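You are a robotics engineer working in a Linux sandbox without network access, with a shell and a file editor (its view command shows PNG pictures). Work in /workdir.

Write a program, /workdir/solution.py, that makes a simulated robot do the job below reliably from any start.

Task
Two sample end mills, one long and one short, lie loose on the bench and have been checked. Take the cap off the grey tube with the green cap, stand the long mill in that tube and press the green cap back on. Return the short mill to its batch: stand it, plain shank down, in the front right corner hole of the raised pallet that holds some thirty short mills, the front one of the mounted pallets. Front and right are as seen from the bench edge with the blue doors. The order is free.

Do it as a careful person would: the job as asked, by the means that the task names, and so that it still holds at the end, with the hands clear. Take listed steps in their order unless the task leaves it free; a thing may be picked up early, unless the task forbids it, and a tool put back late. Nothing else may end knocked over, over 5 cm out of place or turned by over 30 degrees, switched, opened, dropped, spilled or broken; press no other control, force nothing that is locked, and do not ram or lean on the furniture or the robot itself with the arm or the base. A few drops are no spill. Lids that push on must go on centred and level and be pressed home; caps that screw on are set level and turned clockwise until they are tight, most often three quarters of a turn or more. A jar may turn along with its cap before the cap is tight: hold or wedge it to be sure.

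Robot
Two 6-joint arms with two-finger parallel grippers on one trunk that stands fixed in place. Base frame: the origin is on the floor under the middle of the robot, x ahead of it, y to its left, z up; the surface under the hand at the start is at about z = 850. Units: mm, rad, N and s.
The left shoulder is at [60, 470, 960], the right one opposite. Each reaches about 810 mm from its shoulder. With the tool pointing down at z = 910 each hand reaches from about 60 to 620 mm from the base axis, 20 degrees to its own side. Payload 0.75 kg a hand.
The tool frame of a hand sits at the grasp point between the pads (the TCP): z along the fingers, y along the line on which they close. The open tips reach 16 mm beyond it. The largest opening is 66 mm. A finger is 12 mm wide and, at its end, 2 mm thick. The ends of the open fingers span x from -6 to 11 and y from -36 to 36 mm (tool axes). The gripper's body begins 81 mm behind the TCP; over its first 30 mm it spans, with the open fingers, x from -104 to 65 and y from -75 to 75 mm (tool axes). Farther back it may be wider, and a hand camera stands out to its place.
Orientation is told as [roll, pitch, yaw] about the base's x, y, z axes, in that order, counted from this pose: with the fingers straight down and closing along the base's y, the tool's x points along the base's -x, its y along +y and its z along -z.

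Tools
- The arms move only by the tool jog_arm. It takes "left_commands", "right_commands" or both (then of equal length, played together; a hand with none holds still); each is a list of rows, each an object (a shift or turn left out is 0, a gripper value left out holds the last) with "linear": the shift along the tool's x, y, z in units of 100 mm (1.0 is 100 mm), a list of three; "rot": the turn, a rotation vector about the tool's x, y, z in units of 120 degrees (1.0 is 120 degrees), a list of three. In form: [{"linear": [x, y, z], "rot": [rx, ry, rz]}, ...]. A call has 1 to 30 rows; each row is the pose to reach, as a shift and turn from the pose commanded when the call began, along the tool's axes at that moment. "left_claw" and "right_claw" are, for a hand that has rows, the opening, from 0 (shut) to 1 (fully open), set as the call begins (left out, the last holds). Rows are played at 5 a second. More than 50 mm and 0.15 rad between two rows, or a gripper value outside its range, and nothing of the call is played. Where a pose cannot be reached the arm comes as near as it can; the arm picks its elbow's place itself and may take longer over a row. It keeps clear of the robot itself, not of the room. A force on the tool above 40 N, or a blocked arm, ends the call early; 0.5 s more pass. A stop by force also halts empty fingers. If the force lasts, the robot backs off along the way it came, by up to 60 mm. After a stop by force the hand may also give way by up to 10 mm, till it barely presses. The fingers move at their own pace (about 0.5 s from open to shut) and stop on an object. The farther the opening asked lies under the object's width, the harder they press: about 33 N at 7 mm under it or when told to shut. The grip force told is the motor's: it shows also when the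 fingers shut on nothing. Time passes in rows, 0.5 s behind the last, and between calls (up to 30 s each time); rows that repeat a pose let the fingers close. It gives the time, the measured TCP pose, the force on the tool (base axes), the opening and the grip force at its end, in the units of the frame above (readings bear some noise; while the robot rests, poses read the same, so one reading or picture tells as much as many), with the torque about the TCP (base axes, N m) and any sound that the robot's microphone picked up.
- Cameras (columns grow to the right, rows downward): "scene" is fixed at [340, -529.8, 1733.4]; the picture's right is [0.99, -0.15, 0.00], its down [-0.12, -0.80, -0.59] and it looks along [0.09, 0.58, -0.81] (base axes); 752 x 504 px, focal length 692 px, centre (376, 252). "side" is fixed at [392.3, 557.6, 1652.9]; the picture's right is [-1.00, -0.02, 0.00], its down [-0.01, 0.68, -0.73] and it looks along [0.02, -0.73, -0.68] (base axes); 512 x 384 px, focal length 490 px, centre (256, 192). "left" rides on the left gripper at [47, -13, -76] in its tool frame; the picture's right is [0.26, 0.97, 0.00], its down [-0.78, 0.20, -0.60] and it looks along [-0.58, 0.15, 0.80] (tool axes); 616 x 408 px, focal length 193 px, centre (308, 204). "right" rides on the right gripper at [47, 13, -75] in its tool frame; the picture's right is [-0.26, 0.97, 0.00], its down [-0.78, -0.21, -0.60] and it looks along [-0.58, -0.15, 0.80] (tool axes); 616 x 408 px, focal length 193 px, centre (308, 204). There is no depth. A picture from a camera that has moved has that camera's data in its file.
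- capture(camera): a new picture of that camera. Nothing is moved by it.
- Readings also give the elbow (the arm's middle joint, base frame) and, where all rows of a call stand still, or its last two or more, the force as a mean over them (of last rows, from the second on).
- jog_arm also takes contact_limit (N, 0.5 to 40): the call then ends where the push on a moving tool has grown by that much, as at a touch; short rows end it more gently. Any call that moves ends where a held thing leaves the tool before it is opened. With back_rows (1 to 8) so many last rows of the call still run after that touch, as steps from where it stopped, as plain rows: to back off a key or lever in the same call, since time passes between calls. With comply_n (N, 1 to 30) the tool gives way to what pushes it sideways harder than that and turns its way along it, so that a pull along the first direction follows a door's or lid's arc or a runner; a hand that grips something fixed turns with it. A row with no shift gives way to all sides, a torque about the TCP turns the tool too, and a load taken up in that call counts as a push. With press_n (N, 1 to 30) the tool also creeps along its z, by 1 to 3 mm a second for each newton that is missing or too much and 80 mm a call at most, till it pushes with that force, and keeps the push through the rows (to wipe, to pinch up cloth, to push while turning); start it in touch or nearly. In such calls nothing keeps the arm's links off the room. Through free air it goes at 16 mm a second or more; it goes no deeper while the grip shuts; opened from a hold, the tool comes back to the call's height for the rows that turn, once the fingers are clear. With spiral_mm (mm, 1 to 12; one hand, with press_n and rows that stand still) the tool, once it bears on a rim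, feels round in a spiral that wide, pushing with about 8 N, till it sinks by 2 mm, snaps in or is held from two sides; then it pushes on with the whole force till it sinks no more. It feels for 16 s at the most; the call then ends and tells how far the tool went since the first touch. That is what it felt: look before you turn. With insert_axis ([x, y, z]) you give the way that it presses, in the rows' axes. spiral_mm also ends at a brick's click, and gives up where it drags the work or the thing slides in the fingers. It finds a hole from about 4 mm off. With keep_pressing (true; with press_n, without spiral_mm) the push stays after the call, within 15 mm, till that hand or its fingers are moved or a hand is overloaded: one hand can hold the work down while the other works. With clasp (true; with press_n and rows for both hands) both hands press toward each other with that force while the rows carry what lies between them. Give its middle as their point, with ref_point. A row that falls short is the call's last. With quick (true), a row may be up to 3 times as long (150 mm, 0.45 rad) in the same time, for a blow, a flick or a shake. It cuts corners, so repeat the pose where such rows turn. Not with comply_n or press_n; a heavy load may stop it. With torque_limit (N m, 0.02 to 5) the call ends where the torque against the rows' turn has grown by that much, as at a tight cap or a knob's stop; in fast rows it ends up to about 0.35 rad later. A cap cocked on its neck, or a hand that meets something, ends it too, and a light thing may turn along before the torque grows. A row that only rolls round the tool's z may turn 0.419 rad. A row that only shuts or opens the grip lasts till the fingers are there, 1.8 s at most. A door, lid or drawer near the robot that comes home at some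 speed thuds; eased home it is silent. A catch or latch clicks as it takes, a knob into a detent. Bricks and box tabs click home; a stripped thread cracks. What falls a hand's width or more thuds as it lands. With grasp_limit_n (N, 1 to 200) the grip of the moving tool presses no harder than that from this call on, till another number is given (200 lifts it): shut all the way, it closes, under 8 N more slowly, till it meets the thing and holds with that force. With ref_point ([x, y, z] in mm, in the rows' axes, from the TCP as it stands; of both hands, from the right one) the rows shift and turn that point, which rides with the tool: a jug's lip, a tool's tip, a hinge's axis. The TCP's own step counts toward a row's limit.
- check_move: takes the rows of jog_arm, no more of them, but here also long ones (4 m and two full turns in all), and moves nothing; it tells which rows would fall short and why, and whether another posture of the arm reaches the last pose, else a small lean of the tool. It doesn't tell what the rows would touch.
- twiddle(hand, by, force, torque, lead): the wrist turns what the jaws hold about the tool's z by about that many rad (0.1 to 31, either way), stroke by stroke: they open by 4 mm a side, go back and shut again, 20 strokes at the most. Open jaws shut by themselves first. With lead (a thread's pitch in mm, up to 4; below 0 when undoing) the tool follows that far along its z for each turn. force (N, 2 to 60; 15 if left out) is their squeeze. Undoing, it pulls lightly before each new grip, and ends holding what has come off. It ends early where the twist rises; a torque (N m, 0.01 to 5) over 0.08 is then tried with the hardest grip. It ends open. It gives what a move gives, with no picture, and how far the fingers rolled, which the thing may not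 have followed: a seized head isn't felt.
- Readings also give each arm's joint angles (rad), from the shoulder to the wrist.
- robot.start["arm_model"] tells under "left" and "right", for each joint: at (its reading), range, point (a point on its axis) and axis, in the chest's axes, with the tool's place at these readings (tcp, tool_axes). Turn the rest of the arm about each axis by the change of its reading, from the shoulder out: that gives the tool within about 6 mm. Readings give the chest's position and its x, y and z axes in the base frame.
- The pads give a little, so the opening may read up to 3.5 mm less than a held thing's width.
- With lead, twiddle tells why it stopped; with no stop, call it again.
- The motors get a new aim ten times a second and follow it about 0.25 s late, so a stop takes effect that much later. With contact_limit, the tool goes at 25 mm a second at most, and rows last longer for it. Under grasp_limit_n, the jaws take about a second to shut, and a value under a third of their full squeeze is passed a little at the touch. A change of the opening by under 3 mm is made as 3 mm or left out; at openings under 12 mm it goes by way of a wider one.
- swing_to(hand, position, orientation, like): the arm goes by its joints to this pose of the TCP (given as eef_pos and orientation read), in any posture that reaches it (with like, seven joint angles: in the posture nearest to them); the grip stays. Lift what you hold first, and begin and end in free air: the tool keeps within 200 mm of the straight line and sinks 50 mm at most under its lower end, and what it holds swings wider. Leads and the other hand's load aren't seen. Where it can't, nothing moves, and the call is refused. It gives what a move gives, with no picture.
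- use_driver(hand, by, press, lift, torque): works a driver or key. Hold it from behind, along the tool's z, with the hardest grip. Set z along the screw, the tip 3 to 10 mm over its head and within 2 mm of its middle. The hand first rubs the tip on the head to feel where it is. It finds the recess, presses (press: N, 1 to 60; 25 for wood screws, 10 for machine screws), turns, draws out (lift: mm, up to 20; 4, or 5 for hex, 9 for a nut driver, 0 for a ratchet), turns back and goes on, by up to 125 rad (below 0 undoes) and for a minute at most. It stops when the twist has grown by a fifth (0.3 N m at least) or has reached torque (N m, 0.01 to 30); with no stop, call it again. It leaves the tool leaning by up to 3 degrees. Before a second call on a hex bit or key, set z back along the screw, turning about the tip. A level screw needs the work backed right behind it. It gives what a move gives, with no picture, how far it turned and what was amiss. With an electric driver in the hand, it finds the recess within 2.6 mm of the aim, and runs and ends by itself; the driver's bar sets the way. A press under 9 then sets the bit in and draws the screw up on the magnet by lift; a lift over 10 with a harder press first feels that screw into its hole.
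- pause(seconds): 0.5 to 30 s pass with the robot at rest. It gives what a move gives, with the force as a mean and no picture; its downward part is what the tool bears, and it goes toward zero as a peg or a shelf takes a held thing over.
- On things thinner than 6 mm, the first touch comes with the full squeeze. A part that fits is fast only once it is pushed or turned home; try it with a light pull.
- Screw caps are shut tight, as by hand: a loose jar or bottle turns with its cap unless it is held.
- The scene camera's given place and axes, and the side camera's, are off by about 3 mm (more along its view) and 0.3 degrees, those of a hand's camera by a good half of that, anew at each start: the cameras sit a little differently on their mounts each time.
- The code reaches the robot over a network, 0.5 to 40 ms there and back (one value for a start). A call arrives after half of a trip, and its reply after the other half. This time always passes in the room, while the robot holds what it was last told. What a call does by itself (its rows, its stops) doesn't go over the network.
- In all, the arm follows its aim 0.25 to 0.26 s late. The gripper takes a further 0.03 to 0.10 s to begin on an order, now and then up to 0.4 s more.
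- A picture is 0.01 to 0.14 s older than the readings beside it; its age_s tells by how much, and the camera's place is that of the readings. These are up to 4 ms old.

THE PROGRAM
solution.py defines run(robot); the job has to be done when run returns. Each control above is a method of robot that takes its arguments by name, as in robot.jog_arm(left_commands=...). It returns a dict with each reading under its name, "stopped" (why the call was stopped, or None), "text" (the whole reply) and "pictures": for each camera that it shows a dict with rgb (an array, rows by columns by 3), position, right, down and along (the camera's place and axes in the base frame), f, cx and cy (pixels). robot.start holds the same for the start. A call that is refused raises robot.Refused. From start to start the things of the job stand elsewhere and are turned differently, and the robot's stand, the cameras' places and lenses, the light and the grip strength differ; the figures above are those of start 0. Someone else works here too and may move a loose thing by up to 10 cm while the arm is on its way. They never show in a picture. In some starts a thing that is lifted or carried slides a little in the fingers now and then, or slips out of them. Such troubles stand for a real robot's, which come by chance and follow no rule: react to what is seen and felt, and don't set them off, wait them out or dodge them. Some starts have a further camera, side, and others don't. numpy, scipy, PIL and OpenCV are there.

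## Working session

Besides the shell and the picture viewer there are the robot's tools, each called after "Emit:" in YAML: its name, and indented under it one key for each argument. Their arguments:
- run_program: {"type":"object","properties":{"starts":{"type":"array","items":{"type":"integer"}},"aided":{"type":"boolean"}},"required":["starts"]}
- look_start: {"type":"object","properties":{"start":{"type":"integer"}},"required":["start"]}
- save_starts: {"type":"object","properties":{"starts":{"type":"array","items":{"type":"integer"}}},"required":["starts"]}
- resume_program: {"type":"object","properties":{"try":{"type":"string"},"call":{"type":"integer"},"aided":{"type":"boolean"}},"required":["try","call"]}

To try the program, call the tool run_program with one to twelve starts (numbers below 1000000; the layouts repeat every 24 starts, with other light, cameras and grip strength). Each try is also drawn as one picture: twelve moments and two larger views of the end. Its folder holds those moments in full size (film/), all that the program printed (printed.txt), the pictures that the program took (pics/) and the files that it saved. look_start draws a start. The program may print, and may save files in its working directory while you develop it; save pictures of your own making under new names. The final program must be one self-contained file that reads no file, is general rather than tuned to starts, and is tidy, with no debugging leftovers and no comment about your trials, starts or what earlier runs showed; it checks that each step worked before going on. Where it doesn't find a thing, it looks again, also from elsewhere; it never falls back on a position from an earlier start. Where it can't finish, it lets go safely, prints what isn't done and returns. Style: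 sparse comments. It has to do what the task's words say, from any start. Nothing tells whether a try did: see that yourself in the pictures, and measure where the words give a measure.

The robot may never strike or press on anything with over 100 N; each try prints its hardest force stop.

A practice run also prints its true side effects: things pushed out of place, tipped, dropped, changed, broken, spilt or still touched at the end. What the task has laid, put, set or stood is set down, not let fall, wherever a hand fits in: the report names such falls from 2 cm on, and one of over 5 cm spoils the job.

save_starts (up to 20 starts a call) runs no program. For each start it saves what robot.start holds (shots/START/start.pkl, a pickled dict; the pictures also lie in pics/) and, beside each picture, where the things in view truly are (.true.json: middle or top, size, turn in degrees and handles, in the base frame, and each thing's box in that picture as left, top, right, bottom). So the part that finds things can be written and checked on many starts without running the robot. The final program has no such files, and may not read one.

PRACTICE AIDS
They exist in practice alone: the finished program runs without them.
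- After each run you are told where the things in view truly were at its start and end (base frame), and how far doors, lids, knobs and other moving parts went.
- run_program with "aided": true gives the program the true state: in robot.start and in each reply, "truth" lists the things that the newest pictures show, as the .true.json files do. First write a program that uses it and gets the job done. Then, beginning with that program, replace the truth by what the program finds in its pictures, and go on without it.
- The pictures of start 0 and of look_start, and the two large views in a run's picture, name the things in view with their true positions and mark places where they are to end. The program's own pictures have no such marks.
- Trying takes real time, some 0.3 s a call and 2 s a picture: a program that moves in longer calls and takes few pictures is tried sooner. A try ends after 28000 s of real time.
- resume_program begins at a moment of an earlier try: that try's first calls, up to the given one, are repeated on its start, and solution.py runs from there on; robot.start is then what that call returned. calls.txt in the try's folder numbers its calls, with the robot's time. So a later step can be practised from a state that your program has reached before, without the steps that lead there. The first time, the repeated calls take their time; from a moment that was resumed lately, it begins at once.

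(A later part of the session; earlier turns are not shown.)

```bash
cd /workdir && cat src/d_arm.py src/e_calibrate.py
```

```text
# ---- Moving an arm. Places are in the pallet's frame, with heights as in the base frame.

USUAL_PALLET = np.array([631.0, -107.0, 0.0])
SWEEP = np.array([500, 500, 400, 130, 200, 100])
STIFFNESS = np.array([200, 265, 400, 100, 300, 100]) * 1000.0    # N mm per rad


def tool_axes(orientation):
    return Rotation.from_euler("xyz", orientation).as_matrix() @ DOWN


class Arm:
    """One arm. Its joints sag and stick, so each is commanded ahead of where it is to be."""

    def __init__(self, robot, side):
        self.robot, self.side, self.other = robot, side, None
        self.nominal = Model(side, np.zeros(17))
        self.model = Model(side, np.r_[-USUAL_PALLET, np.zeros(14)])
        self.load, self.parked = NOTHING, np.array([0.2 * SIGNS[side][0], -0.35, 1.55, 0, 1.6, 0])
        self.random = np.random.default_rng(1)
        self.read(robot.start)
        self.command, self.still, self.heard = None, True, ""
        camera, hand = View.of(robot.start["pictures"][side]), Chain(self.nominal, self.q)
        self.mount = hand.local(camera.p), hand.R.T @ camera.R

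    def read(self, reply):
        q = np.array(reply[self.side + "_joint angles"])[[0, 1, 3, 4, 5, 6]] * SIGNS[self.side]
        self.q = self.sharpened(q, np.array(reply[self.side + "_eef_pos"]), tool_axes(reply[self.side + "_orientation"]))
        self.width = reply[self.side + "_grip_width"]
        self.force = np.array(reply[self.side + "_ft_force"])

    def sharpened(self, q, p, R):
        """Joint readings corrected by a reading of the pose, which has more digits."""
        hand, weight = Chain(self.nominal, q), np.array([0.006] * 3 + [1] * 3)
        rows = np.vstack([hand.jacobian(hand.p) * weight[:, None], 0.5 * np.eye(6)])
        miss = np.r_[p - hand.p, turn_of(R @ hand.R.T)] * weight
        return q + np.linalg.lstsq(rows, np.r_[miss, np.zeros(6)], rcond=None)[0]

    def call(self, control, **arguments):
        reply = getattr(self.robot, control)(**arguments)
        self.read(reply)
        self.other.read(reply)
        self.still = self.other.still = control == "pause"
        self.heard += "".join(line for line in reply["text"].splitlines() if line.startswith("heard"))
        return reply["stopped"]

    def hand(self, q=None):
        return Chain(self.model, self.q if q is None else q)

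    def camera(self, q, model=None):
        model = model or self.model
        hand = Chain(model, q)
        return hand.point(self.mount[0] + model.camera_shift), hand.R @ model.camera_turn @ self.mount[1]

    def look(self):
        if not self.still:
            self.call("pause", seconds=0.5)
        view = View.of(self.robot.capture(camera=self.side)["pictures"][self.side])
        R = view.R @ self.mount[1].T
        self.q = self.sharpened(self.q, view.p - R @ self.mount[0], R)
        return view.placed(*self.camera(self.q))

    def spheres(self, q=None, width=None):
        return self.hand(q).spheres(np.vstack([self.load, hand_spheres(self.width if width is None else width)]))

    def clearance(self, q, things=(), width=None, touching=False):
        """The least distance, for each posture, from the furniture, the given things and the robot itself.
        If touching, the fingertips and the load may be at the bench."""
        spheres = self.spheres(q, width)
        aloft = spheres[..., len(self.load) + 8 if touching else 0:-7, :]
        return np.min([gap_to_furniture(spheres), gap_between(spheres, np.vstack([self.other.spheres(), *things])),
                       gap_between(spheres[..., :-16, :], spheres[..., -12:, :]) + 20,
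                       (aloft[..., 2] - aloft[..., 3]).min(axis=-1) - BENCH], axis=0)

    def route(self, goal, things, margin):
        """Postures to pass on a clear way to the goal, found by growing a tree of them from either end."""
        ends = self.clearance(np.array([self.q, goal]), things)
        need = min(margin, *(ends - 0.25 * np.abs(ends) - 1))

        def clear(a, b):
            return self.clearance(np.linspace(a, b, int(np.linalg.norm((b - a) * SWEEP) / 15) + 2), things).min() >= need

        def nearest(ways, q):
            return min(ways, key=lambda way: np.linalg.norm((way[-1] - q) * SWEEP))
        trees, way = ([[self.q]], [[goal]]), [self.q, goal] if clear(self.q, goal) else None
        for attempt in range(1500):
            if way:
                break
            grown, facing = trees[attempt % 2], trees[1 - attempt % 2]
            aim = self.q + self.random.random() * (goal - self.q) + self.random.normal(0, 1, 6) * 130 / SWEEP
            branch = nearest(grown, aim)
            q = branch[-1] + (aim - branch[-1]) * min(1, self.random.uniform(20, 150) / np.linalg.norm((aim - branch[-1]) * SWEEP))
            if workable(q, least_bend=0.3) and clear(branch[-1], q):
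                grown.append(branch + [q])
                if clear(q, nearest(facing, q)[-1]):
                    way = (grown[-1] + nearest(facing, q)[::-1])[::-1 if attempt % 2 else 1]
        if way is None:
            raise Trouble("no clear way for the %s arm" % self.side)
        short = way[:1]
        while len(way) > 1:
            way = way[next((i for i in range(len(way) - 1, 1, -1) if clear(way[0], way[i])), 1):]
            short.append(way[0])
        return short[1:]

    def swing(self, command):
        hand, like = Chain(self.nominal, command), command * SIGNS[self.side]
        try:
            stopped = self.call("swing_to", hand=self.side, position=hand.p.tolist(), like=np.insert(like, 2, 0).tolist(),
                                orientation=Rotation.from_matrix(hand.R @ DOWN).as_euler("xyz").tolist())
        except self.robot.Refused as refusal:
            return str(refusal)
        self.command = None if stopped else command
        return stopped

    def rest(self):
        """Commands the arm to stay where it is, without pushing."""
        command = self.ahead(self.q)
        if self.command is not None:
            self.send([command])
            return
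        self.swing(command)
        self.command = command

    def ahead(self, q, sense=0):
        """The command that holds the joints at q while they turn in this sense."""
        hand = Chain(self.nominal, q)
        upper, fore, tool = np.diff([hand.shoulder, hand.elbow, hand.wrist, hand.p], axis=0) @ heading(q[0]) / 1000
        lever = upper + 0.73 * fore + 0.06 * tool
        sag = np.array([0, 62 * lever, 25.4 * (fore + 0.25 * tool), 0, 13.5 * tool, 0])
        friction = np.array([2.3, 7.1 + 34.7 * abs(lever), 8.1, 3, 4.3, 3])
        return q + (sense * friction - sag) / 1000

    def travel(self, goal, things, margin=25):
        """Goes through free air to a posture."""
        for via in self.route(goal, things, margin):
            start = self.q
            for q in np.linspace(start, via, int(np.abs((via - start) * [2, 2, 1.5, 1, 1, 0.6]).max() / 0.8) + 2)[1:]:
                if stopped := self.swing(np.clip(self.ahead(q, np.sign(np.round(q - self.q, 2))), LOW, HIGH)):
                    self.rest()
                    raise Trouble("the %s arm was stopped on its way: %s" % (self.side, stopped))
        self.rest()

    def send(self, commands, width=None, **options):
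        """Plays joint commands as rows."""
        if self.command is None:
            self.rest()
        dense = []
        for a, b in zip([self.command, *commands], commands):
            ends = Chain(self.nominal, np.array([a, b]))
            rows = max(np.linalg.norm(ends.p[1] - ends.p[0]) / 40, np.linalg.norm(turn_of(ends.R[0].T @ ends.R[1])) / 0.12)
            dense += list(np.linspace(a, b, int(rows) + 2)[1:])
        if width is not None:
            options[self.side + "_claw"] = float(np.clip(width / WIDEST, 0, 1))
        for first in range(0, len(dense), 30):
            part = np.array(dense[first:first + 30])
            start, poses = Chain(self.nominal, self.command), Chain(self.nominal, part)
            rows = [{"linear": (start.local(p) / 100).tolist(), "rot": (turn_of(start.R.T @ R) / np.radians(120)).tolist()}
                    for p, R in zip(poses.p, poses.R)]
            stopped = self.call("jog_arm", **{self.side + "_commands": rows}, **options)
            self.command = None if stopped else part[-1]
            if stopped:
                return stopped
        return None

    def path(self, p, R, at=TCP, loose=False, step=20.0, start=None):
        """Postures along the straight way of the tool's point `at` to p, or None."""
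        q = self.q if start is None else start
        hand = self.hand(q)
        here, swivel = hand.point(at), turn_of(R @ hand.R.T)
        count = int(max(np.linalg.norm(p - here) / step, np.linalg.norm(swivel) / 0.08)) + 1
        path = []
        for share in np.arange(1, count + 1) / count:
            q = self.model.solve(here + share * (p - here), turn(share * swivel) @ hand.R, q, at, loose)
            if not workable(q, 0.01, 0.35):
                return None
            path.append(q)

    def follow(self, path):
        """Runs along postures and then takes the strain off the joints."""
        aim, sense, commands = self.q, np.zeros(6), []
        for q in path:
            moves = np.abs(q - aim) > 0.0007
            sense = np.where(moves, np.sign(q - aim), sense)
            commands = commands or [self.ahead(aim, sense)]
            aim = np.where(moves, q, aim)
            commands.append(self.ahead(aim, sense))
        stopped = self.send(commands + [commands[-1], self.ahead(aim)])
        if stopped:
            self.rest()
            raise Trouble("the %s arm was stopped: %s" % (self.side, stopped))

    def move(self, p, R, at=TCP, loose=False, step=20.0, within=None):
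        """Goes straight to a pose; with `within` it corrects till it is that near. Gives what is left."""
        aim = p
        for attempt in range(5 if within else 1):
            path = self.path(aim, R, at, loose, step)
            if path is None:
                raise Trouble("out of the %s arm's reach" % self.side)
            self.follow(path)
            left = p - self.hand().point(at)
            if (np.abs(left) < np.multiply(within or 0, [1, 1, 2])).all():
                break
            aim = aim + np.clip(0.5 * left, -1, 1) * (attempt > 0)
        return left

    def push(self, anchor, at, force):
        """Pushes with the tool's point `at`, such that the hand stays in the anchor posture if it is held there."""
        hand = self.hand(anchor)
        torque = force @ hand.jacobian(hand.point(at))[:3]
        return self.send([self.ahead(anchor, np.tanh(torque / 300)) + torque / STIFFNESS] * 3)

    def grip(self, width, **options):
        """Sets the opening, 0 to hold, and gives the opening reached."""
        if self.command is None:
            self.rest()
        if width == 0 or abs(width - self.width) > 2:
            self.send([self.command] * 4, width, **options)
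        return self.width

    def park(self, things):
        if np.abs(self.q - self.parked).max() > 0.1:
            self.travel(self.parked, things, 35)

    def facing(self, p, dip, at=TCP):
        """The posture, or None, that has the tool's point `at` at p and the fingers pointing away from the shoulder."""
        R = aimed(bearing(p - self.model.shoulder), dip)
        for q in self.model.postures(p - R @ at, R)[:1]:
            q = self.model.solve(p, R, np.r_[q[:3], 0, np.pi / 2 + dip - q[1] - q[2], 0], at, loose=True)
            return q if workable(q) else None
        return None

    def viewpoints(self, target, rise, far, count, aside=0.0):
        """Random postures in which the camera looks down on a target, past the fingers."""
        u, found = self.random.uniform, []
        for _ in range(count):
            angle = u(*rise)
            sight = heading(bearing(target - self.model.shoulder) + u(-1.1, 1.1)) * np.cos(angle) - Z * np.sin(angle)
            inside = [u(-0.2, -0.05), u(-aside, aside), 1]
            R = axes(sight, X) @ about_z(u(-np.pi, np.pi)) @ axes(inside, X).T
            found += filter(workable, self.model.postures(target - sight * u(*far) - R @ self.mount[0], R))
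        return np.array([q for q in found if abs(q[3]) < 1.6 and q[4] > -0.8]).reshape(-1, 6)


# ---- The readings are off by millimetres and degrees, so each arm first learns its errors from views of the pallet.

ERROR_SIZES = np.r_[100, 100, 4, np.radians([0.5, 0.5, 3, 1, 1, 4, 3, 1.5]), 1.5, 1.5, 2.5, np.radians([0.2] * 3)]
VIEWS_TO_CALIBRATE = 9


def view_misfit(arm, model, q, place, axes_seen, middle):
    """How far, in standard errors, the modelled camera is from one that was locked on holes around `middle`."""
    p, R = arm.camera(q, model)
    far = np.linalg.norm(middle - place) / 200
    return np.r_[((middle - p) @ R - (middle - place) @ axes_seen) / (0.3 + far * np.array([0.1, 0.1, 0.4])),
                 turn_of(axes_seen.T @ R) / (0.001 + 0.001 * far)]


def fit_errors(arm, sightings):
    """Fits the arm's model. Gives the information on the scaled errors and each sighting's misfit."""
    usual = np.r_[-USUAL_PALLET, np.zeros(14)]

    def misfits(scaled):
        model = Model(arm.side, usual + scaled * ERROR_SIZES)
        return np.concatenate([view_misfit(arm, model, *sighting) for sighting in sightings] + [scaled])
    fit = least_squares(misfits, (arm.model.errors - usual) / ERROR_SIZES)
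    arm.model = Model(arm.side, usual + fit.x * ERROR_SIZES)
    return fit.jac.T @ fit.jac, np.sqrt((fit.fun[:-17].reshape(-1, 6) ** 2).mean(axis=1))


def pallet_viewpoints(arm, margin):
    """Postures in which the camera sees many empty holes on the arm's side of the pallet, and their middle."""
    middle = np.array([40, 20 if arm.side == "right" else 200, PLATE])
    found = arm.viewpoints(middle, (0.65, 1.4), (140, 300), 2500, aside=0.6)
    found = found[arm.clearance(found, [ANYWHERE]) > margin]
    holes = middle + level_grid(-50, 90, -40, 40, 0, 20).reshape(-1, 3)
    shares = []
    for q in found:
        x, y, z = (arm.hand(q).local(holes) - arm.mount[0]).T
        shares.append(np.mean((x > -0.38 * z) & (x < 0.15 * z) & (np.abs(y) < z)))
    if len(found) < 10:
        raise Trouble("the %s arm has no good view of the pallet" % arm.side)
    return found[shares >= np.percentile(shares, 35)], middle


def most_telling(arm, candidates, middle, information):
    def worth(q):
        seen = (q, *arm.camera(q), middle)
        nudged = (Model(arm.side, arm.model.errors + 1e-4 * step) for step in np.diag(ERROR_SIZES))
        slopes = np.array([view_misfit(arm, model, *seen) for model in nudged]) / 1e-4
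        return np.linalg.slogdet(information + slopes @ slopes.T)[1] - 0.15 * np.abs(q - arm.q).sum()
    return max(candidates[arm.random.permutation(len(candidates))[:60]], key=worth)


def sight_pallet(arm, reach, degrees):
    """Looks for the pallet near where the arm's model has it. With no reach, the model has to be right within a hole."""
    view = arm.look()
    if reach:
        steps = np.arange(-degrees, degrees + 1, 3)
        turns = [np.radians(r) for r in itertools.product(steps, repeat=3) if np.linalg.norm(r) <= 1.25 * degrees]
        found = find_plate(view, (-reach, reach, -reach, reach), turns)
    else:
        found = lock_on_holes(view.nudged(np.r_[-PLATE * Z, 0, 0, 0]), view.grey(), (7, 3, 2), (6.0, 0.03))
    if found is None or found[2] < 0.35 or len(found[1]) < 14:
        return None
    return arm.q, found[0].p + PLATE * Z, found[0].R, found[1].mean(axis=0) + PLATE * Z


def first_sighting(arm, reach):
    """Looks from high up, and from other places if need be."""
    spot = np.array([-90.0, -50.0, 1170.0]) if arm.side == "right" else np.array([-120.0, 170.0, 1130.0])
    for shift in ((0, 0, 0), (-60, 0, 0), (0, -50, 0), (-40, 50, 0), (40, 0, 0), (-100, -50, 0), (-40, -100, 0)):
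        p = spot + shift
        for q in filter(workable, arm.model.postures(p, aimed(0.45 if arm.side == "right" else -0.2, 0.7))[:1]):
            arm.travel(q, [ANYWHERE], 40)
            if sighting := sight_pallet(arm, reach, 6):
                return sighting
    raise Trouble("the pallet was not found")


def calibrate(arm, reach):
    sightings = [first_sighting(arm, reach)]
    information, _ = fit_errors(arm, sightings)
    for _ in range(3 * VIEWS_TO_CALIBRATE):
        rough = len(sightings) < 4
        try:
            arm.travel(most_telling(arm, *pallet_viewpoints(arm, 45 if rough else 30), information), [ANYWHERE], 35)
        except Trouble:
            continue
        if sighting := sight_pallet(arm, 45 if rough else 0, 3):
            sightings.append(sighting)
            information, misfits = fit_errors(arm, sightings)
            if len(sightings) >= 5 and misfits.max() > 2.5:
                del sightings[misfits.argmax()]
                information, _ = fit_errors(arm, sightings)
            elif len(sightings) >= VIEWS_TO_CALIBRATE:
                return
    raise Trouble("the %s arm could not be calibrated" % arm.side)


def calibrated_arms(robot):
    left, right = Arm(robot, "left"), Arm(robot, "right")
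    left.other, right.other = right, left
    left.park([ANYWHERE])
    calibrate(right, 150)
    right.park([ANYWHERE])
    left.model = Model("left", np.r_[right.model.errors[:2], np.zeros(15)])
    calibrate(left, 60)
    left.park([ANYWHERE])
    return left, right
```

```bash
cd /workdir && cat src/f_sight.py
```

```text
# ---- Finding the things in a picture.

CLEAR_BENCH = (-356, -45, -300, 620)
ON_TUBE, ON_BENCH = BENCH + TUBE_H + CAP_H / 2 - CAP_OVERLAP, BENCH + CAP_H / 2


def disc(size):
    return cv2.getStructuringElement(cv2.MORPH_ELLIPSE, (size, size))


def circle(centre, axis, radius, count=72):
    frame, a = axes(axis, [0.3, 0.8, 0.01]), np.linspace(0, 2 * np.pi, count, endpoint=False)
    return centre + radius * np.column_stack([np.cos(a), np.sin(a)]) @ frame[:, :2].T


def profiles(image, pixels, normals, reach):
    """Samples of a picture across an outline, and how far outside it they lie."""
    steps = np.arange(-reach, reach + 0.01, 0.25)
    uv = (pixels[:, None] + steps[:, None] * normals[:, None]).astype(np.float32)
    return cv2.remap(image, uv[..., 0], uv[..., 1], cv2.INTER_CUBIC, borderMode=cv2.BORDER_REPLICATE), steps


def peaks(response, steps):
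    """The place and height of each row's peak. The height is 0 where the peak is at an end."""
    best = response.argmax(axis=1)
    rows, i = np.arange(len(response)), np.clip(best, 1, len(steps) - 2)
    fine = vertex(response[rows, i - 1], response[rows, i], response[rows, i + 1])
    return steps[i] + 0.25 * fine, np.maximum(response[rows, i], 0) * (best == i)


def outline(pixels, count=80):
    """Evenly spaced points on the hull of some pixels, with the outward normals."""
    hull = cv2.convexHull(pixels.astype(np.float32))[:, 0].astype(float)
    hull = np.vstack([hull, hull[:1]])
    run = np.r_[0, np.cumsum(np.linalg.norm(np.diff(hull, axis=0), axis=1))]
    spots = (np.arange(count) + 0.5) / count * run[-1]
    points = np.column_stack([np.interp(spots, run, hull[:, k]) for k in (0, 1)])
    normals = unit(np.diff(hull, axis=0)[np.searchsorted(run, spots) - 1])[:, ::-1] * [1, -1]
    return points, normals * np.sign(((points - hull.mean(axis=0)) * normals).sum(axis=1, keepdims=True))


def fit_outline(view, shape, guess, slack, locate, reaches):
    """Shifts a convex shape till its outline lies where `locate` finds edges. Gives the place and the share seen."""
    place = np.array(guess, float)
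    for reach in reaches:
        points, normals = outline(view.project(place + shape))
        offsets, weights = locate(points, normals, reach)
        edges = (points * normals).sum(axis=1) + offsets

        def off(p):
            return (view.project(p + shape) @ normals.T).max(axis=0) - edges

        def misfit(p):
            robust = off(p) / np.sqrt(1 + (off(p) / (0.2 * reach)) ** 2)
            return np.r_[robust * weights, 0.3 * (p - guess) / slack]
        place = least_squares(misfit, place, method="lm").x
    return place, np.mean((weights > 0.5) & (np.abs(off(place)) < 0.6))


def greenness(view):
    rgb = blur(view.rgb.astype(np.float32), 0.5)
    usual = np.median(rgb[::4, ::4].reshape(-1, 3), axis=0)
    r, g, b = np.moveaxis(rgb * (usual.mean() / usual), -1, 0)
    return (g - np.maximum(r, b)) / (g + 15), g - (r + b) / 2


def fit_cap(view, guess, axis=Z, slack=(10, 10, 10), reaches=(8, 4, 2)):
    """The middle of the green cap, and the share of its outline that is seen."""
    share, amount = greenness(view)

    def locate(points, normals, reach):
        values, steps = profiles(np.minimum(share, 0.35), points, normals, reach)
        rough, drop = peaks(-np.gradient(cv2.blur(values, (5, 1)), axis=1), steps)
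        values, steps = profiles(amount, points + rough[:, None] * normals, normals, 2)
        inner, outer = values[:, :3].mean(axis=1), values[:, -3:].mean(axis=1)
        covered = np.clip((values - outer[:, None]) / np.maximum(inner - outer, 1)[:, None], 0, 1).mean(axis=1)
        return rough + (covered - 0.5) * 4.25, np.clip((inner - outer) / 16, 0, 1) * (drop > 0.012)
    shape = np.vstack([circle(end * axis * CAP_H / 2, axis, CAP_R) for end in (1, -1)])
    return fit_outline(view, shape, guess, np.array(slack), locate, reaches)


def fit_rim(view, guess, axis, slack=(4, 4, 3)):
    """The middle of the open tube's bright rim, and the share of it that is seen."""
    grey = view.grey()
    ridges = blur(grey, 0.7) - blur(grey, 2.0)

    def locate(points, normals, reach):
        offsets, height = peaks(*profiles(ridges, points, normals, reach))
        return offsets, np.clip(height / 6, 0, 1)
    return fit_outline(view, circle(0, axis, RIM_R), guess, np.array(slack), locate, (8, 4, 2))


def spot_cap(view):
    """The middle of the green cap, whether it is on the tube or lies on the bench, or None."""
    count, _, boxes, middles = cv2.connectedComponentsWithStats((greenness(view)[0] > 0.25).astype(np.uint8))
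    found = []
    for i, z in itertools.product(range(1, count), (ON_TUBE, ON_BENCH)):
        guess = view.on_level(middles[i], z)
        size = boxes[i, cv2.CC_STAT_AREA] / (view.scale(guess) * CAP_R) ** 2
        if 1 < size < 9 and on_bench(guess, -30) and view.scale(guess) > 0.3:
            place, seen = fit_cap(view, guess, slack=(10, 10, 0.05))
            found.append((seen, place))
    seen, place = max(found, key=lambda f: f[0], default=(0, None))
    return place if seen > 0.6 else None


def on_bench(p, margin):
    x0, x1, y0, y1 = CLEAR_BENCH
    return x0 + margin < p[0] < x1 - margin and y0 + margin < p[1] < y1 - margin


def fluted(view, grey, end, inward):
    """How much the end of a lying mill differs from the plain stretch next to it."""
    u, v = np.meshgrid(np.arange(0, 26, 0.5), np.arange(-5.5, 5.6, 0.5))
    strip = view.sample(grey, end + u[..., None] * inward + v[..., None] * np.cross(Z, inward))
    strip = cv2.GaussianBlur(np.log(strip + 25), (0, 0), sigmaX=2.5, sigmaY=1)
    return np.abs(strip[:, 7:22] - strip[:, 28:].mean(axis=1, keepdims=True)).mean()


def spot_mills(view):
    """Mills that lie whole in a view, by length: middle, direction to the shank end, how sure that direction is."""
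    grey, grid = view.grey(), level_grid(*(np.array(CLEAR_BENCH) + [-30, 30, -30, 30]), BENCH + MILL_R, 1.0)
    plain = cv2.morphologyEx(blur(view.sample(grey, grid), 0.7), cv2.MORPH_OPEN, disc(9))
    around = cv2.morphologyEx(plain, cv2.MORPH_CLOSE, disc(21))
    usable = view.shows(grid, 2) & (np.linalg.norm(grid - view.p, axis=-1) < 1.6 * (view.p[2] - BENCH))
    count, labels, boxes, _ = cv2.connectedComponentsWithStats(((plain < 0.82 * around - 3) & usable).astype(np.uint8))
    light = around * cv2.erode(usable.astype(np.uint8), disc(5))
    found = {}
    for i in np.flatnonzero((boxes[:, cv2.CC_STAT_AREA] > 500) & (boxes[:, cv2.CC_STAT_AREA] < 2500)):
        points = grid[labels == i]
        middle = points.mean(axis=0)
        along = np.linalg.svd(points - middle, full_matrices=False)[2][0]
        (a, b), width = np.percentile((points - middle) @ along, [0.3, 99.7]), 3.46 * np.std((points - middle) @ np.cross(Z, along))
        middle, length = middle + along * (a + b) / 2, LONG if b - a > (LONG + SHORT) / 2 else SHORT
        if not (-8 < b - a - length < 12 and 7 < width < 18 and on_bench(middle, 0)):
            continue
        ring = [middle + along * u * (length / 2 + 6) + np.cross(Z, along) * v * 13 for u in (-1, -0.5, 0, 0.5, 1) for v in (-1, 0, 1)]
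        levels = [light[tuple(np.round(p - grid[0, 0])[1::-1].astype(int))] for p in ring if on_bench(p, 4)]
        if min(levels, default=0) > 0.45 * max(levels + [70]):
            ends = [fluted(view, grey, middle - s * along * length / 2, s * along) for s in (1, -1)]
            sure = np.log(ends[0] / ends[1])
            found[length] = middle, along * np.sign(sure), abs(sure)
    return found


def change(view, before):
    """Where a picture differs from an earlier one from the same place, from 0 to 1."""
    now, then = (blur(v.rgb.astype(np.float32), 0.6) for v in (view, before))
    return np.clip(np.abs(now - then).max(axis=2) / (14 + 0.14 * then.mean(axis=2)), 0, 1.6) / 1.6


def find_bar(view, changed, top, down, across, stretch, offsets, leans):
    """Finds a mill that hangs from near `top`, in the plane of down and across, within a stretch of its length.
    Gives its offset across at top, its lean, how plainly it is seen and how far down it ends."""
    def strip(lean, u, v):
        along, side = down * np.cos(lean) + across * np.sin(lean), across * np.cos(lean) - down * np.sin(lean)
        points = top + u[:, None, None] * along + v[None, :, None] * side
        return np.where(view.shows(points), view.sample(changed, points), np.nan)
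    sight = unit(top + down * np.mean(stretch) - view.p)
    half = MILL_R / max(abs(np.cross(unit(np.cross(down, sight)), across) @ down) ** 2 * -1 + 1, 0.3) ** 0.5
    v = np.arange(-offsets - 12, offsets + 12.1, 0.25)
    k = np.arange(-11, 11.1, 0.25)
    kernel = np.where(np.abs(k) < half, 1, -1) * np.exp(-np.abs(np.abs(k) - half) / 3)
    kernel = np.where(kernel > 0, kernel / kernel[kernel > 0].sum(), -kernel / kernel[kernel < 0].sum())
    best = (-1, 0, 0)
    for lean in np.arange(-leans, leans + 0.001, 0.005):
        rows = strip(lean, np.arange(*stretch, 1.0), v)
        score = np.convolve(np.nansum(rows, axis=0) / len(rows), kernel, "valid")
        best = max(best, (score.max(), v[len(k) // 2 + score.argmax()], lean))
    score, offset, lean = best
    u = np.arange(stretch[0], stretch[1] + 45, 0.25)
    inside = np.nan_to_num(strip(lean, u, offset + np.arange(-3.5, 3.6, 0.5)), nan=1).mean(axis=1)
    steps = np.convolve(inside, np.r_[-np.ones(16), np.ones(16)] / 16, "valid")
    return offset, lean, score, u[16 + steps.argmax()]
```

```bash
cd /workdir && cat src/g_job.py
```

```text
# ---- The job.

HOLE = PLATE * Z
MILL_PINCH, CAP_PINCH, TUBE_PINCH = 13.3 * Z, 12.0 * Z, 3.0 * Z    # where the fingers hold each, in the tool's frame
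HEAD = {SHORT: 37.0, LONG: 13.0}                                   # from a mill's cutter end to the fingers
HOLD_HEIGHT, CAP_DIP = BENCH + 85, 0.9
NAMES = {SHORT: "short mill", LONG: "long mill", "tube": "tube", "cap": "cap"}

Grasp = collections.namedtuple("Grasp", "gap p R out before q")


def attempts(count, step, *arguments):
    for left in range(count - 1, -1, -1):
        try:
            return step(*arguments)
        except Trouble as trouble:
            print(trouble)
            if not left:
                raise
    return None


def mill_spheres(middle, along, length):
    return rod_spheres(middle - along * length / 2, middle + along * length / 2, MILL_R + 1)


def tube_spheres(foot):
    return rod_spheres(at_height(foot, BENCH + 12), at_height(foot, BENCH + TUBE_H - 8), CAP_R + 1)


def over_mill(along, dip):
    """Tool axes over a lying mill. They turn into those of `aimed` with this dip as the mill is stood on its shank."""
    return axes(along * np.sin(dip) - Z * np.cos(dip), along)


def best_grasp(arm, options, at, width, things, loose=False):
    """The option (posture, way out, cost) with the most room round it, or None."""
    rated = []
    for q, out, cost in options:
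        if workable(q):
            hand = arm.hand(q)
            way = arm.path(hand.point(at) + out, hand.R, at, loose, start=q)
            if way is not None:
                gap = arm.clearance(np.vstack([q, way]), things, width, touching=True).min()
                rated.append((min(gap, 22) - cost, Grasp(gap, hand.point(at), hand.R, out, way[-1], q)))
    return max((r for r in rated if r[1].gap > 6), key=lambda r: r[0], default=(0, None))[1]


class Job:
    def __init__(self, left, right):
        self.left, self.right = left, right
        self.places = {}     # tube: its foot; cap: its middle on the bench; a mill's length: middle, direction, sureness
        self.holder = None   # the arm that holds the tube

    # Finding things

    def things(self, *but, tube=None):
        places = {**self.places, **({} if tube is None else {"tube": tube})}
        found = [] if "tube" in places else [ANYWHERE]
        for name, place in places.items():
            if name not in but:
                found.append(tube_spheres(place) if name == "tube" else np.r_[place, 18][None] if name == "cap"
                             else mill_spheres(*place[:2], name))
        return found

    def observe(self, arm):
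        """Takes a picture and notes what it shows. Gives the names of these things."""
        view = arm.look()
        seen = spot_mills(view)
        for length, (middle, along, sure) in seen.items():
            if length in self.places:
                old_middle, old_along, old_sure = self.places[length]
                if np.linalg.norm(middle - old_middle) < 7 and abs(along @ old_along) > 0.99:
                    sure += old_sure * np.sign(along @ old_along)
                    seen[length] = middle, along * np.sign(sure), abs(sure)
        cap = spot_cap(view)
        if cap is not None and cap[2] < BENCH + 30:
            seen["cap"] = cap
        elif cap is not None and not self.holder:
            seen["tube"] = at_height(cap, BENCH)
        self.places.update(seen)
        return set(seen)

    def make_way(self, arm):
        if arm.other is not self.holder:
            arm.other.park(self.things())

    def look_at(self, spot, far, arm=None):
        """Looks down on a spot from a new place."""
        arm = self.holder.other if self.holder else arm or (self.right if spot[1] < 130 else self.left)
        self.make_way(arm)
        arm.grip(WIDEST)
        found = arm.viewpoints(spot, (1.1, 1.55), far, 300)
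        found = found[arm.clearance(found, self.things()) > 25] if len(found) else found
        blockers = np.vstack([arm.other.spheres(), *self.things(SHORT, LONG, "cap", "tube" if spot[2] > BENCH + 30 else "")[:"tube" in self.places]])
        found = [q for q in found if gap_between(rod_spheres(spot, arm.camera(q)[0], 12), blockers) > 0] or found
        if not len(found):
            return set()
        arm.travel(min(found[:25], key=lambda q: np.linalg.norm((q - arm.q) * SWEEP)), self.things())
        return self.observe(arm)

    def spot_of(self, name):
        place = self.places[name]
        return at_height(place, ON_TUBE) if name == "tube" else place if name == "cap" else place[0]

    def search(self, name):
        """Looks for a thing where it was last, then all over the bench."""
        spots = [np.array([x, y, BENCH]) for x in (-280, -150) for y in range(-210, 560, 120)]
        last = self.spot_of(name) if name in self.places else np.array([-230, 120, BENCH])
        spots.sort(key=lambda spot: np.linalg.norm(spot - last))
        for spot in [last] + spots + spots[:8]:
            if name in self.look_at(spot, (280, 340)):
                return
        self.places.pop(name, None)
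        raise Trouble("the %s was not found" % NAMES[name])

    def locate(self, name, arm):
        """Has a close look at a thing. For a mill it goes on till it is clear which end is the shank."""
        for _ in range(6):
            far = (170, 230) if name in self.places else None
            if far is None or name not in self.look_at(self.spot_of(name), far, arm):
                self.search(name)
            elif name in ("tube", "cap") or self.places[name][2] > 1:
                return
        raise Trouble("the %s was not seen well enough" % NAMES[name])

    # Planning

    def plan_mill(self, arm, length, middle, along, things, dips=(0.5, 0.6, 0.4, 0.3, 0.2)):
        p, options = middle + along * (HEAD[length] - length / 2), []
        for dip in dips:
            R = over_mill(along, dip)
            for q in arm.model.postures(p - R @ MILL_PINCH, R):
                if abs(q[3]) < 1.7 and q[4] > 0.3:
                    options += [(q, out, 25 * abs(dip - 0.5) + cost) for out, cost in ((50 * Z, 0), (-60 * R[:, 2], 4))]
        return best_grasp(arm, options, MILL_PINCH, 28, things)

    def plan_tube(self, arm, foot):
        p = at_height(foot, HOLD_HEIGHT)
        out = -55 * heading(bearing(p - arm.model.shoulder))
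        options = [(arm.facing(p, dip, TUBE_PINCH), out, 20 * dip) for dip in (0.15, 0.25, 0.35)]
        return best_grasp(arm, options, TUBE_PINCH, WIDEST, self.things("tube"), True)

    def plan_cap(self, middle, dip, things):
        options = [(self.left.facing(middle + Z, dip, CAP_PINCH), 45 * Z, 0)]
        return best_grasp(self.left, options, CAP_PINCH, 50, things, True)

    def suits(self, foot):
        """Whether both arms have room for what is still to do if the tube stands at this place."""
        left, right = self.left, self.right
        postures = left.q, right.q
        try:
            left.q, right.q = left.parked, right.parked
            if SHORT in self.places and not self.plan_mill(right, SHORT, *self.places[SHORT][:2], self.things(SHORT, tube=foot)):
                return False
            hold = self.plan_tube(right, foot)
            if not hold or gap_between(tube_spheres(foot), np.vstack([NOTHING, *self.things("tube"), [0, 0, 0, 0]])) < 8:
                return False
            right.q = hold.q
            return bool(self.plan_cap(at_height(foot, ON_TUBE), CAP_DIP, self.things("tube")) and (
                LONG not in self.places or self.plan_mill(left, LONG, *self.places[LONG][:2], self.things(LONG, tube=foot))))
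        finally:
            left.q, right.q = postures

    # Handling

    def descend(self, arm, grasp, at, loose, sink):
        """Comes in along a grasp's way, exactly over the thing, and on till `sink` below it or till it touches."""
        arm.move(grasp.p + grasp.out * 14 / np.linalg.norm(grasp.out), grasp.R, at, loose, within=0.8)
        short = arm.move(grasp.p - sink * Z, grasp.R, at, loose, step=8)
        return -short[2] - sink

    def take_mill(self, arm, length):
        self.locate(length, arm)
        middle, along, _ = self.places[length]
        grasp = self.plan_mill(arm, length, middle, along, self.things(length))
        if not grasp:
            raise Trouble("there is no room to take the %s" % NAMES[length])
        arm.grip(28)
        arm.travel(grasp.before, self.things())
        high = self.descend(arm, grasp, MILL_PINCH, False, 4)
        if high > 4 or not 7 < arm.grip(0) < 12:
            arm.grip(28)
            arm.move(grasp.p + grasp.out, grasp.R, MILL_PINCH)
            raise Trouble("the fingers missed the %s" % NAMES[length])
        axis = along @ grasp.R
        tip = MILL_PINCH + axis * (length - HEAD[length]) + Z @ grasp.R
        arm.load = mill_spheres(tip - axis * length / 2, axis, length)
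        arm.move(grasp.p + grasp.out, grasp.R, MILL_PINCH, step=12)
        self.check_hold(arm, NAMES[length], 7)
        return tip, np.arctan2(axis[2], axis[0])

    def check_hold(self, arm, name, least):
        if arm.width < least:
            arm.load = NOTHING
            raise Trouble("the %s slipped out of the fingers" % name)

    def see_held_mill(self, arm, length, tip, dip, before):
        """The shank end and the dip of a held mill, as the other hand's camera sees them."""
        self.check_hold(arm, NAMES[length], 7)
        view = arm.other.look()
        hand, axis = arm.hand(), np.array([np.cos(dip), 0, np.sin(dip)])
        reach = (tip - MILL_PINCH) @ axis
        top, across = tip - reach * axis, np.cross(axis, Y)
        offset, lean, score, end = find_bar(view, change(view, before), hand.point(top), hand.R @ axis, hand.R @ across,
                                            (max(12, reach - 70), reach - 12), 5, 0.3)
        self.debug("held", length, offset, np.degrees(lean), score, end - reach)
        if score < 0.25:
            raise Trouble("the %s was not seen in the fingers" % NAMES[length])
        tip = top + (axis * end + across * offset) * np.cos(lean) + (across * end - axis * offset) * np.sin(lean)
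        dip += lean
        axis = np.array([np.cos(dip), 0, np.sin(dip)])
        arm.load = mill_spheres(tip - axis * length / 2, axis, length)
        return tip, dip

    def stand_over(self, arm, p, tip, dip, within):
        return arm.move(p, aimed(bearing(p - arm.model.shoulder), dip), tip, True, 10, within)

    def let_go(self, arm, width, out):
        arm.grip(width)
        arm.load = NOTHING
        arm.move(arm.hand().p + out, arm.hand().R, loose=True)

    def debug(self, *a):
        pass

    # The short mill

    def watch_hole(self):
        """Brings the left camera to where it sees the hole from beside the right hand. Gives its view."""
        left = self.left
        options = [left.facing(HOLE + heading(bearing(left.model.shoulder - HOLE) + swerve) * far + Z * height, 0.62, left.mount[0])
                   for far in (190, 220, 250) for height in (120, 150) for swerve in (0, -0.15)]
        for q in options:
            if q is not None and left.clearance(q, self.things(), WIDEST) > 20:
                left.travel(q, self.things())
                return left.look()
        raise Trouble("the left camera has no view of the hole")

    def return_short_mill(self):
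        right = self.right
        tip, dip = self.take_mill(right, SHORT)
        before = self.watch_hole()
        right.travel(right.facing(HOLE + 28 * Z, dip, tip), self.things(SHORT))
        tip, dip = self.see_held_mill(right, SHORT, tip, dip, before)
        for attempt in range(8):
            aim = HOLE + heading(2.4 * attempt) * min(attempt, 2)
            self.stand_over(right, aim + 12 * Z, tip, dip, 0.7)
            tip, dip = self.see_held_mill(right, SHORT, tip, dip, before)
            self.stand_over(right, aim + 6 * Z, tip, dip, 0.5)
            short = self.stand_over(right, aim - 10 * Z, tip, dip, None)
            self.debug("in", short)
            if short[2] > -4.5:
                break
        else:
            raise Trouble("the short mill did not go into its hole")
        short = self.stand_over(right, at_height(right.hand().point(tip), PLATE - HOLE_DEPTH - 4), tip, dip, None)
        self.debug("down", short)
        self.let_go(right, 22, -45 * right.hand().R[:, 2])
        del self.places[SHORT]
        view = self.left.look()
        self.debug("stands", find_bar(view, change(view, before), HOLE + 8 * Z, Z, right.hand().R @ np.cross(Y, Z), (0, 36), 5, 0.1))

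    # The tube

    def take_tube(self, arm):
        self.locate("tube", arm)
        grasp = self.plan_tube(arm, self.places["tube"])
        if not grasp:
            raise Trouble("there is no room to take the tube")
        arm.travel(grasp.before, self.things())
        for back in (grasp.out * 0.5, 0 * Z):
            cap, seen = fit_cap(arm.look(), self.spot_of("tube"), slack=(3, 3, 3))
            self.debug("tube", cap, seen)
            if seen < 0.3:
                raise Trouble("the tube is not where it was")
            self.places["tube"] = at_height(cap, BENCH)
            arm.move(at_height(cap, HOLD_HEIGHT) + back, grasp.R, TUBE_PINCH, True, within=0.6)
        if not 23 < arm.grip(0) < 31:
            self.let_go(arm, WIDEST, grasp.out)
            raise Trouble("the fingers missed the tube")
        self.holder = arm
        cap, seen = fit_cap(arm.look(), cap, slack=(3, 3, 3))
        self.debug("held tube", cap, seen)
        self.seat, self.upright = arm.hand().local(cap), Z @ arm.hand().R

    def release_tube(self):
        arm, self.holder = self.holder, None
        self.let_go(arm, WIDEST, -55 * unit(arm.hand().R[:, 2] * [1, 1, 0]))

    def rim(self):
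        """The middle of the held tube's rim and its axis."""
        hand = self.holder.hand()
        return hand.point(self.seat + self.upright * (CAP_OVERLAP - CAP_H / 2)), hand.R @ self.upright

    def take_cap(self, middle, things):
        left = self.left
        grasp = self.plan_cap(middle, CAP_DIP, things)
        if not grasp:
            raise Trouble("there is no room to take the cap")
        left.grip(52)
        left.travel(grasp.before, self.things())
        middle, seen = fit_cap(left.look(), middle, slack=(4, 4, 2))
        self.debug("cap", middle, seen)
        if seen < 0.5:
            raise Trouble("the cap is not where it was")
        left.move(middle + 14 * Z, grasp.R, CAP_PINCH, True, within=0.7)
        left.move(middle + Z, grasp.R, CAP_PINCH, True, 8, within=0.8)
        if not 28 < left.grip(0) < 35:
            self.let_go(left, 52, grasp.out)
            raise Trouble("the fingers missed the cap")
        left.load = np.r_[CAP_PINCH, 18][None]
        return grasp

    def uncap(self):
        left, right = self.left, self.right
        grasp = self.take_cap(right.hand().point(self.seat), self.things("tube"))
        left.look(), right.look()
        held, anchor = right.q, left.q
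        for force in range(6, 34, 3):
            right.push(held, TUBE_PINCH, -Z * min(force + 4, 28))
            left.push(anchor, CAP_PINCH, Z * force)
            self.debug("pull", force, left.hand().p - left.hand(anchor).p, right.hand().p - right.hand(held).p, left.heard)
            if left.hand().p[2] - left.hand(anchor).p[2] > 9 + right.hand().p[2] - right.hand(held).p[2]:
                break
        left.rest()
        right.rest()
        left.move(at_height(left.hand(anchor).point(CAP_PINCH), ON_TUBE + 35), grasp.R, CAP_PINCH, True)
        self.check_hold(left, "cap", 27)
        rim, axis = self.rim()
        seen_rim, seen = fit_rim(left.look(), rim, axis)
        right.look()
        self.debug("rim", rim, seen_rim - rim, seen)
        self.offset = seen_rim - rim

    def lay_cap(self):
        left = self.left
        rim = self.places["tube"]
        spots = [np.array([x, y, ON_BENCH]) for x in range(-290, -90, 30) for y in range(0, 420, 30)]
        spots.sort(key=lambda spot: np.linalg.norm(spot - rim - [20, 110, 0]))
        for spot in spots:
            grasp = self.plan_cap(spot, CAP_DIP, self.things())
            if grasp and grasp.gap > 20 and gap_between(np.r_[spot, 45][None], np.vstack(self.things())) > 0:
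                break
        else:
            raise Trouble("there is no room to put the cap down")
        left.travel(grasp.before, self.things())
        self.check_hold(left, "cap", 27)
        self.debug("lay", self.descend(left, grasp, CAP_PINCH, True, 5))
        self.places["cap"] = at_height(left.hand().point(CAP_PINCH), ON_BENCH)
        self.let_go(left, 52, grasp.out)

    def insert_long_mill(self):
        left = self.left
        tip, dip = self.take_mill(left, LONG)
        before = self.right.look()
        left.look()
        rim, axis = self.rim()
        mouth = rim + self.offset
        left.travel(left.facing(mouth + 25 * Z, dip, tip), self.things(LONG))
        left.look()
        for height in (12, -25):
            tip, dip = self.see_held_mill(left, LONG, tip, dip, before)
            lateral = left.hand().R[:, 1]
            mouth = rim + lateral * (self.offset @ lateral)
            self.stand_over(left, mouth + 10 * Z, tip, dip, 1)
            self.debug("over", self.stand_over(left, mouth + height * Z, tip, dip, None))
        left.look(), self.right.look()
        reach = np.linalg.norm(tip - MILL_PINCH)
        self.debug("down", self.stand_over(left, mouth - (reach - 3) * Z, tip, dip, None))
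        left.look(), self.right.look()
        self.let_go(left, 18, 40 * Z)
        del self.places[LONG]
        left.look(), self.right.look()

    def press_cap(self):
        left, right = self.left, self.right
        self.locate("cap", left)
        grasp = self.take_cap(self.places["cap"], self.things("cap"))
        held, _ = fit_cap(left.look(), left.hand().point(CAP_PINCH), slack=(3, 3, 3))
        held = left.hand().local(held)
        left.move(grasp.p + grasp.out, grasp.R, CAP_PINCH, True)
        del self.places["cap"]
        rim, axis = self.rim()
        left.travel(left.facing(rim + self.offset + 30 * Z, CAP_DIP, held), self.things())
        R = left.hand().R
        for attempt in range(6):
            for gap in (22, 5, 5):
                left.move(left.hand().point(held) - self.cap_error(held) + (gap + CAP_H / 2) * axis, R, held, True, 10, 0.5)
            off = self.cap_error(held)
            goal = left.hand().point(held) - off - 2 * axis
            short = left.move(goal, R, held, True, 4)
            self.debug("on", off, short, self.cap_error(held))
            if short[2] > -4:
                break
        anchor = left.q
        left.heard = ""
        for force in range(6, 34, 4):
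            left.push(anchor, held, -axis * force)
            if "snap" in left.heard:
                break
        left.rest()
        self.debug("pressed", force, left.heard, self.cap_error(held))
        self.let_go(left, 52, 45 * Z)
        right.look()

    def cap_error(self, held):
        """How far the held cap's middle is from that of the rim. Each camera tells the part across its sight."""
        left, right = self.left, self.right
        near, far = left.look(), right.look()
        rim, axis = self.rim()
        middle = left.hand().point(held)
        own, own_seen = fit_cap(near, middle, slack=(2, 2, 2), reaches=(4, 2))
        seen_rim, rim_seen = fit_rim(near, rim + self.offset, axis, (1, 1, 1))
        other, other_seen = fit_cap(far, middle - self.offset, slack=(2, 2, 2))
        across = [unit(np.cross(axis, rim - view.p)) for view in (near, far)]
        self.debug("err", own - seen_rim, other - rim, own - middle, seen_rim - rim - self.offset, np.array([own_seen, rim_seen, other_seen]))
        return np.linalg.solve([*across, axis], [across[0] @ (own - seen_rim), across[1] @ (other - rim), axis @ (other - rim)])
```

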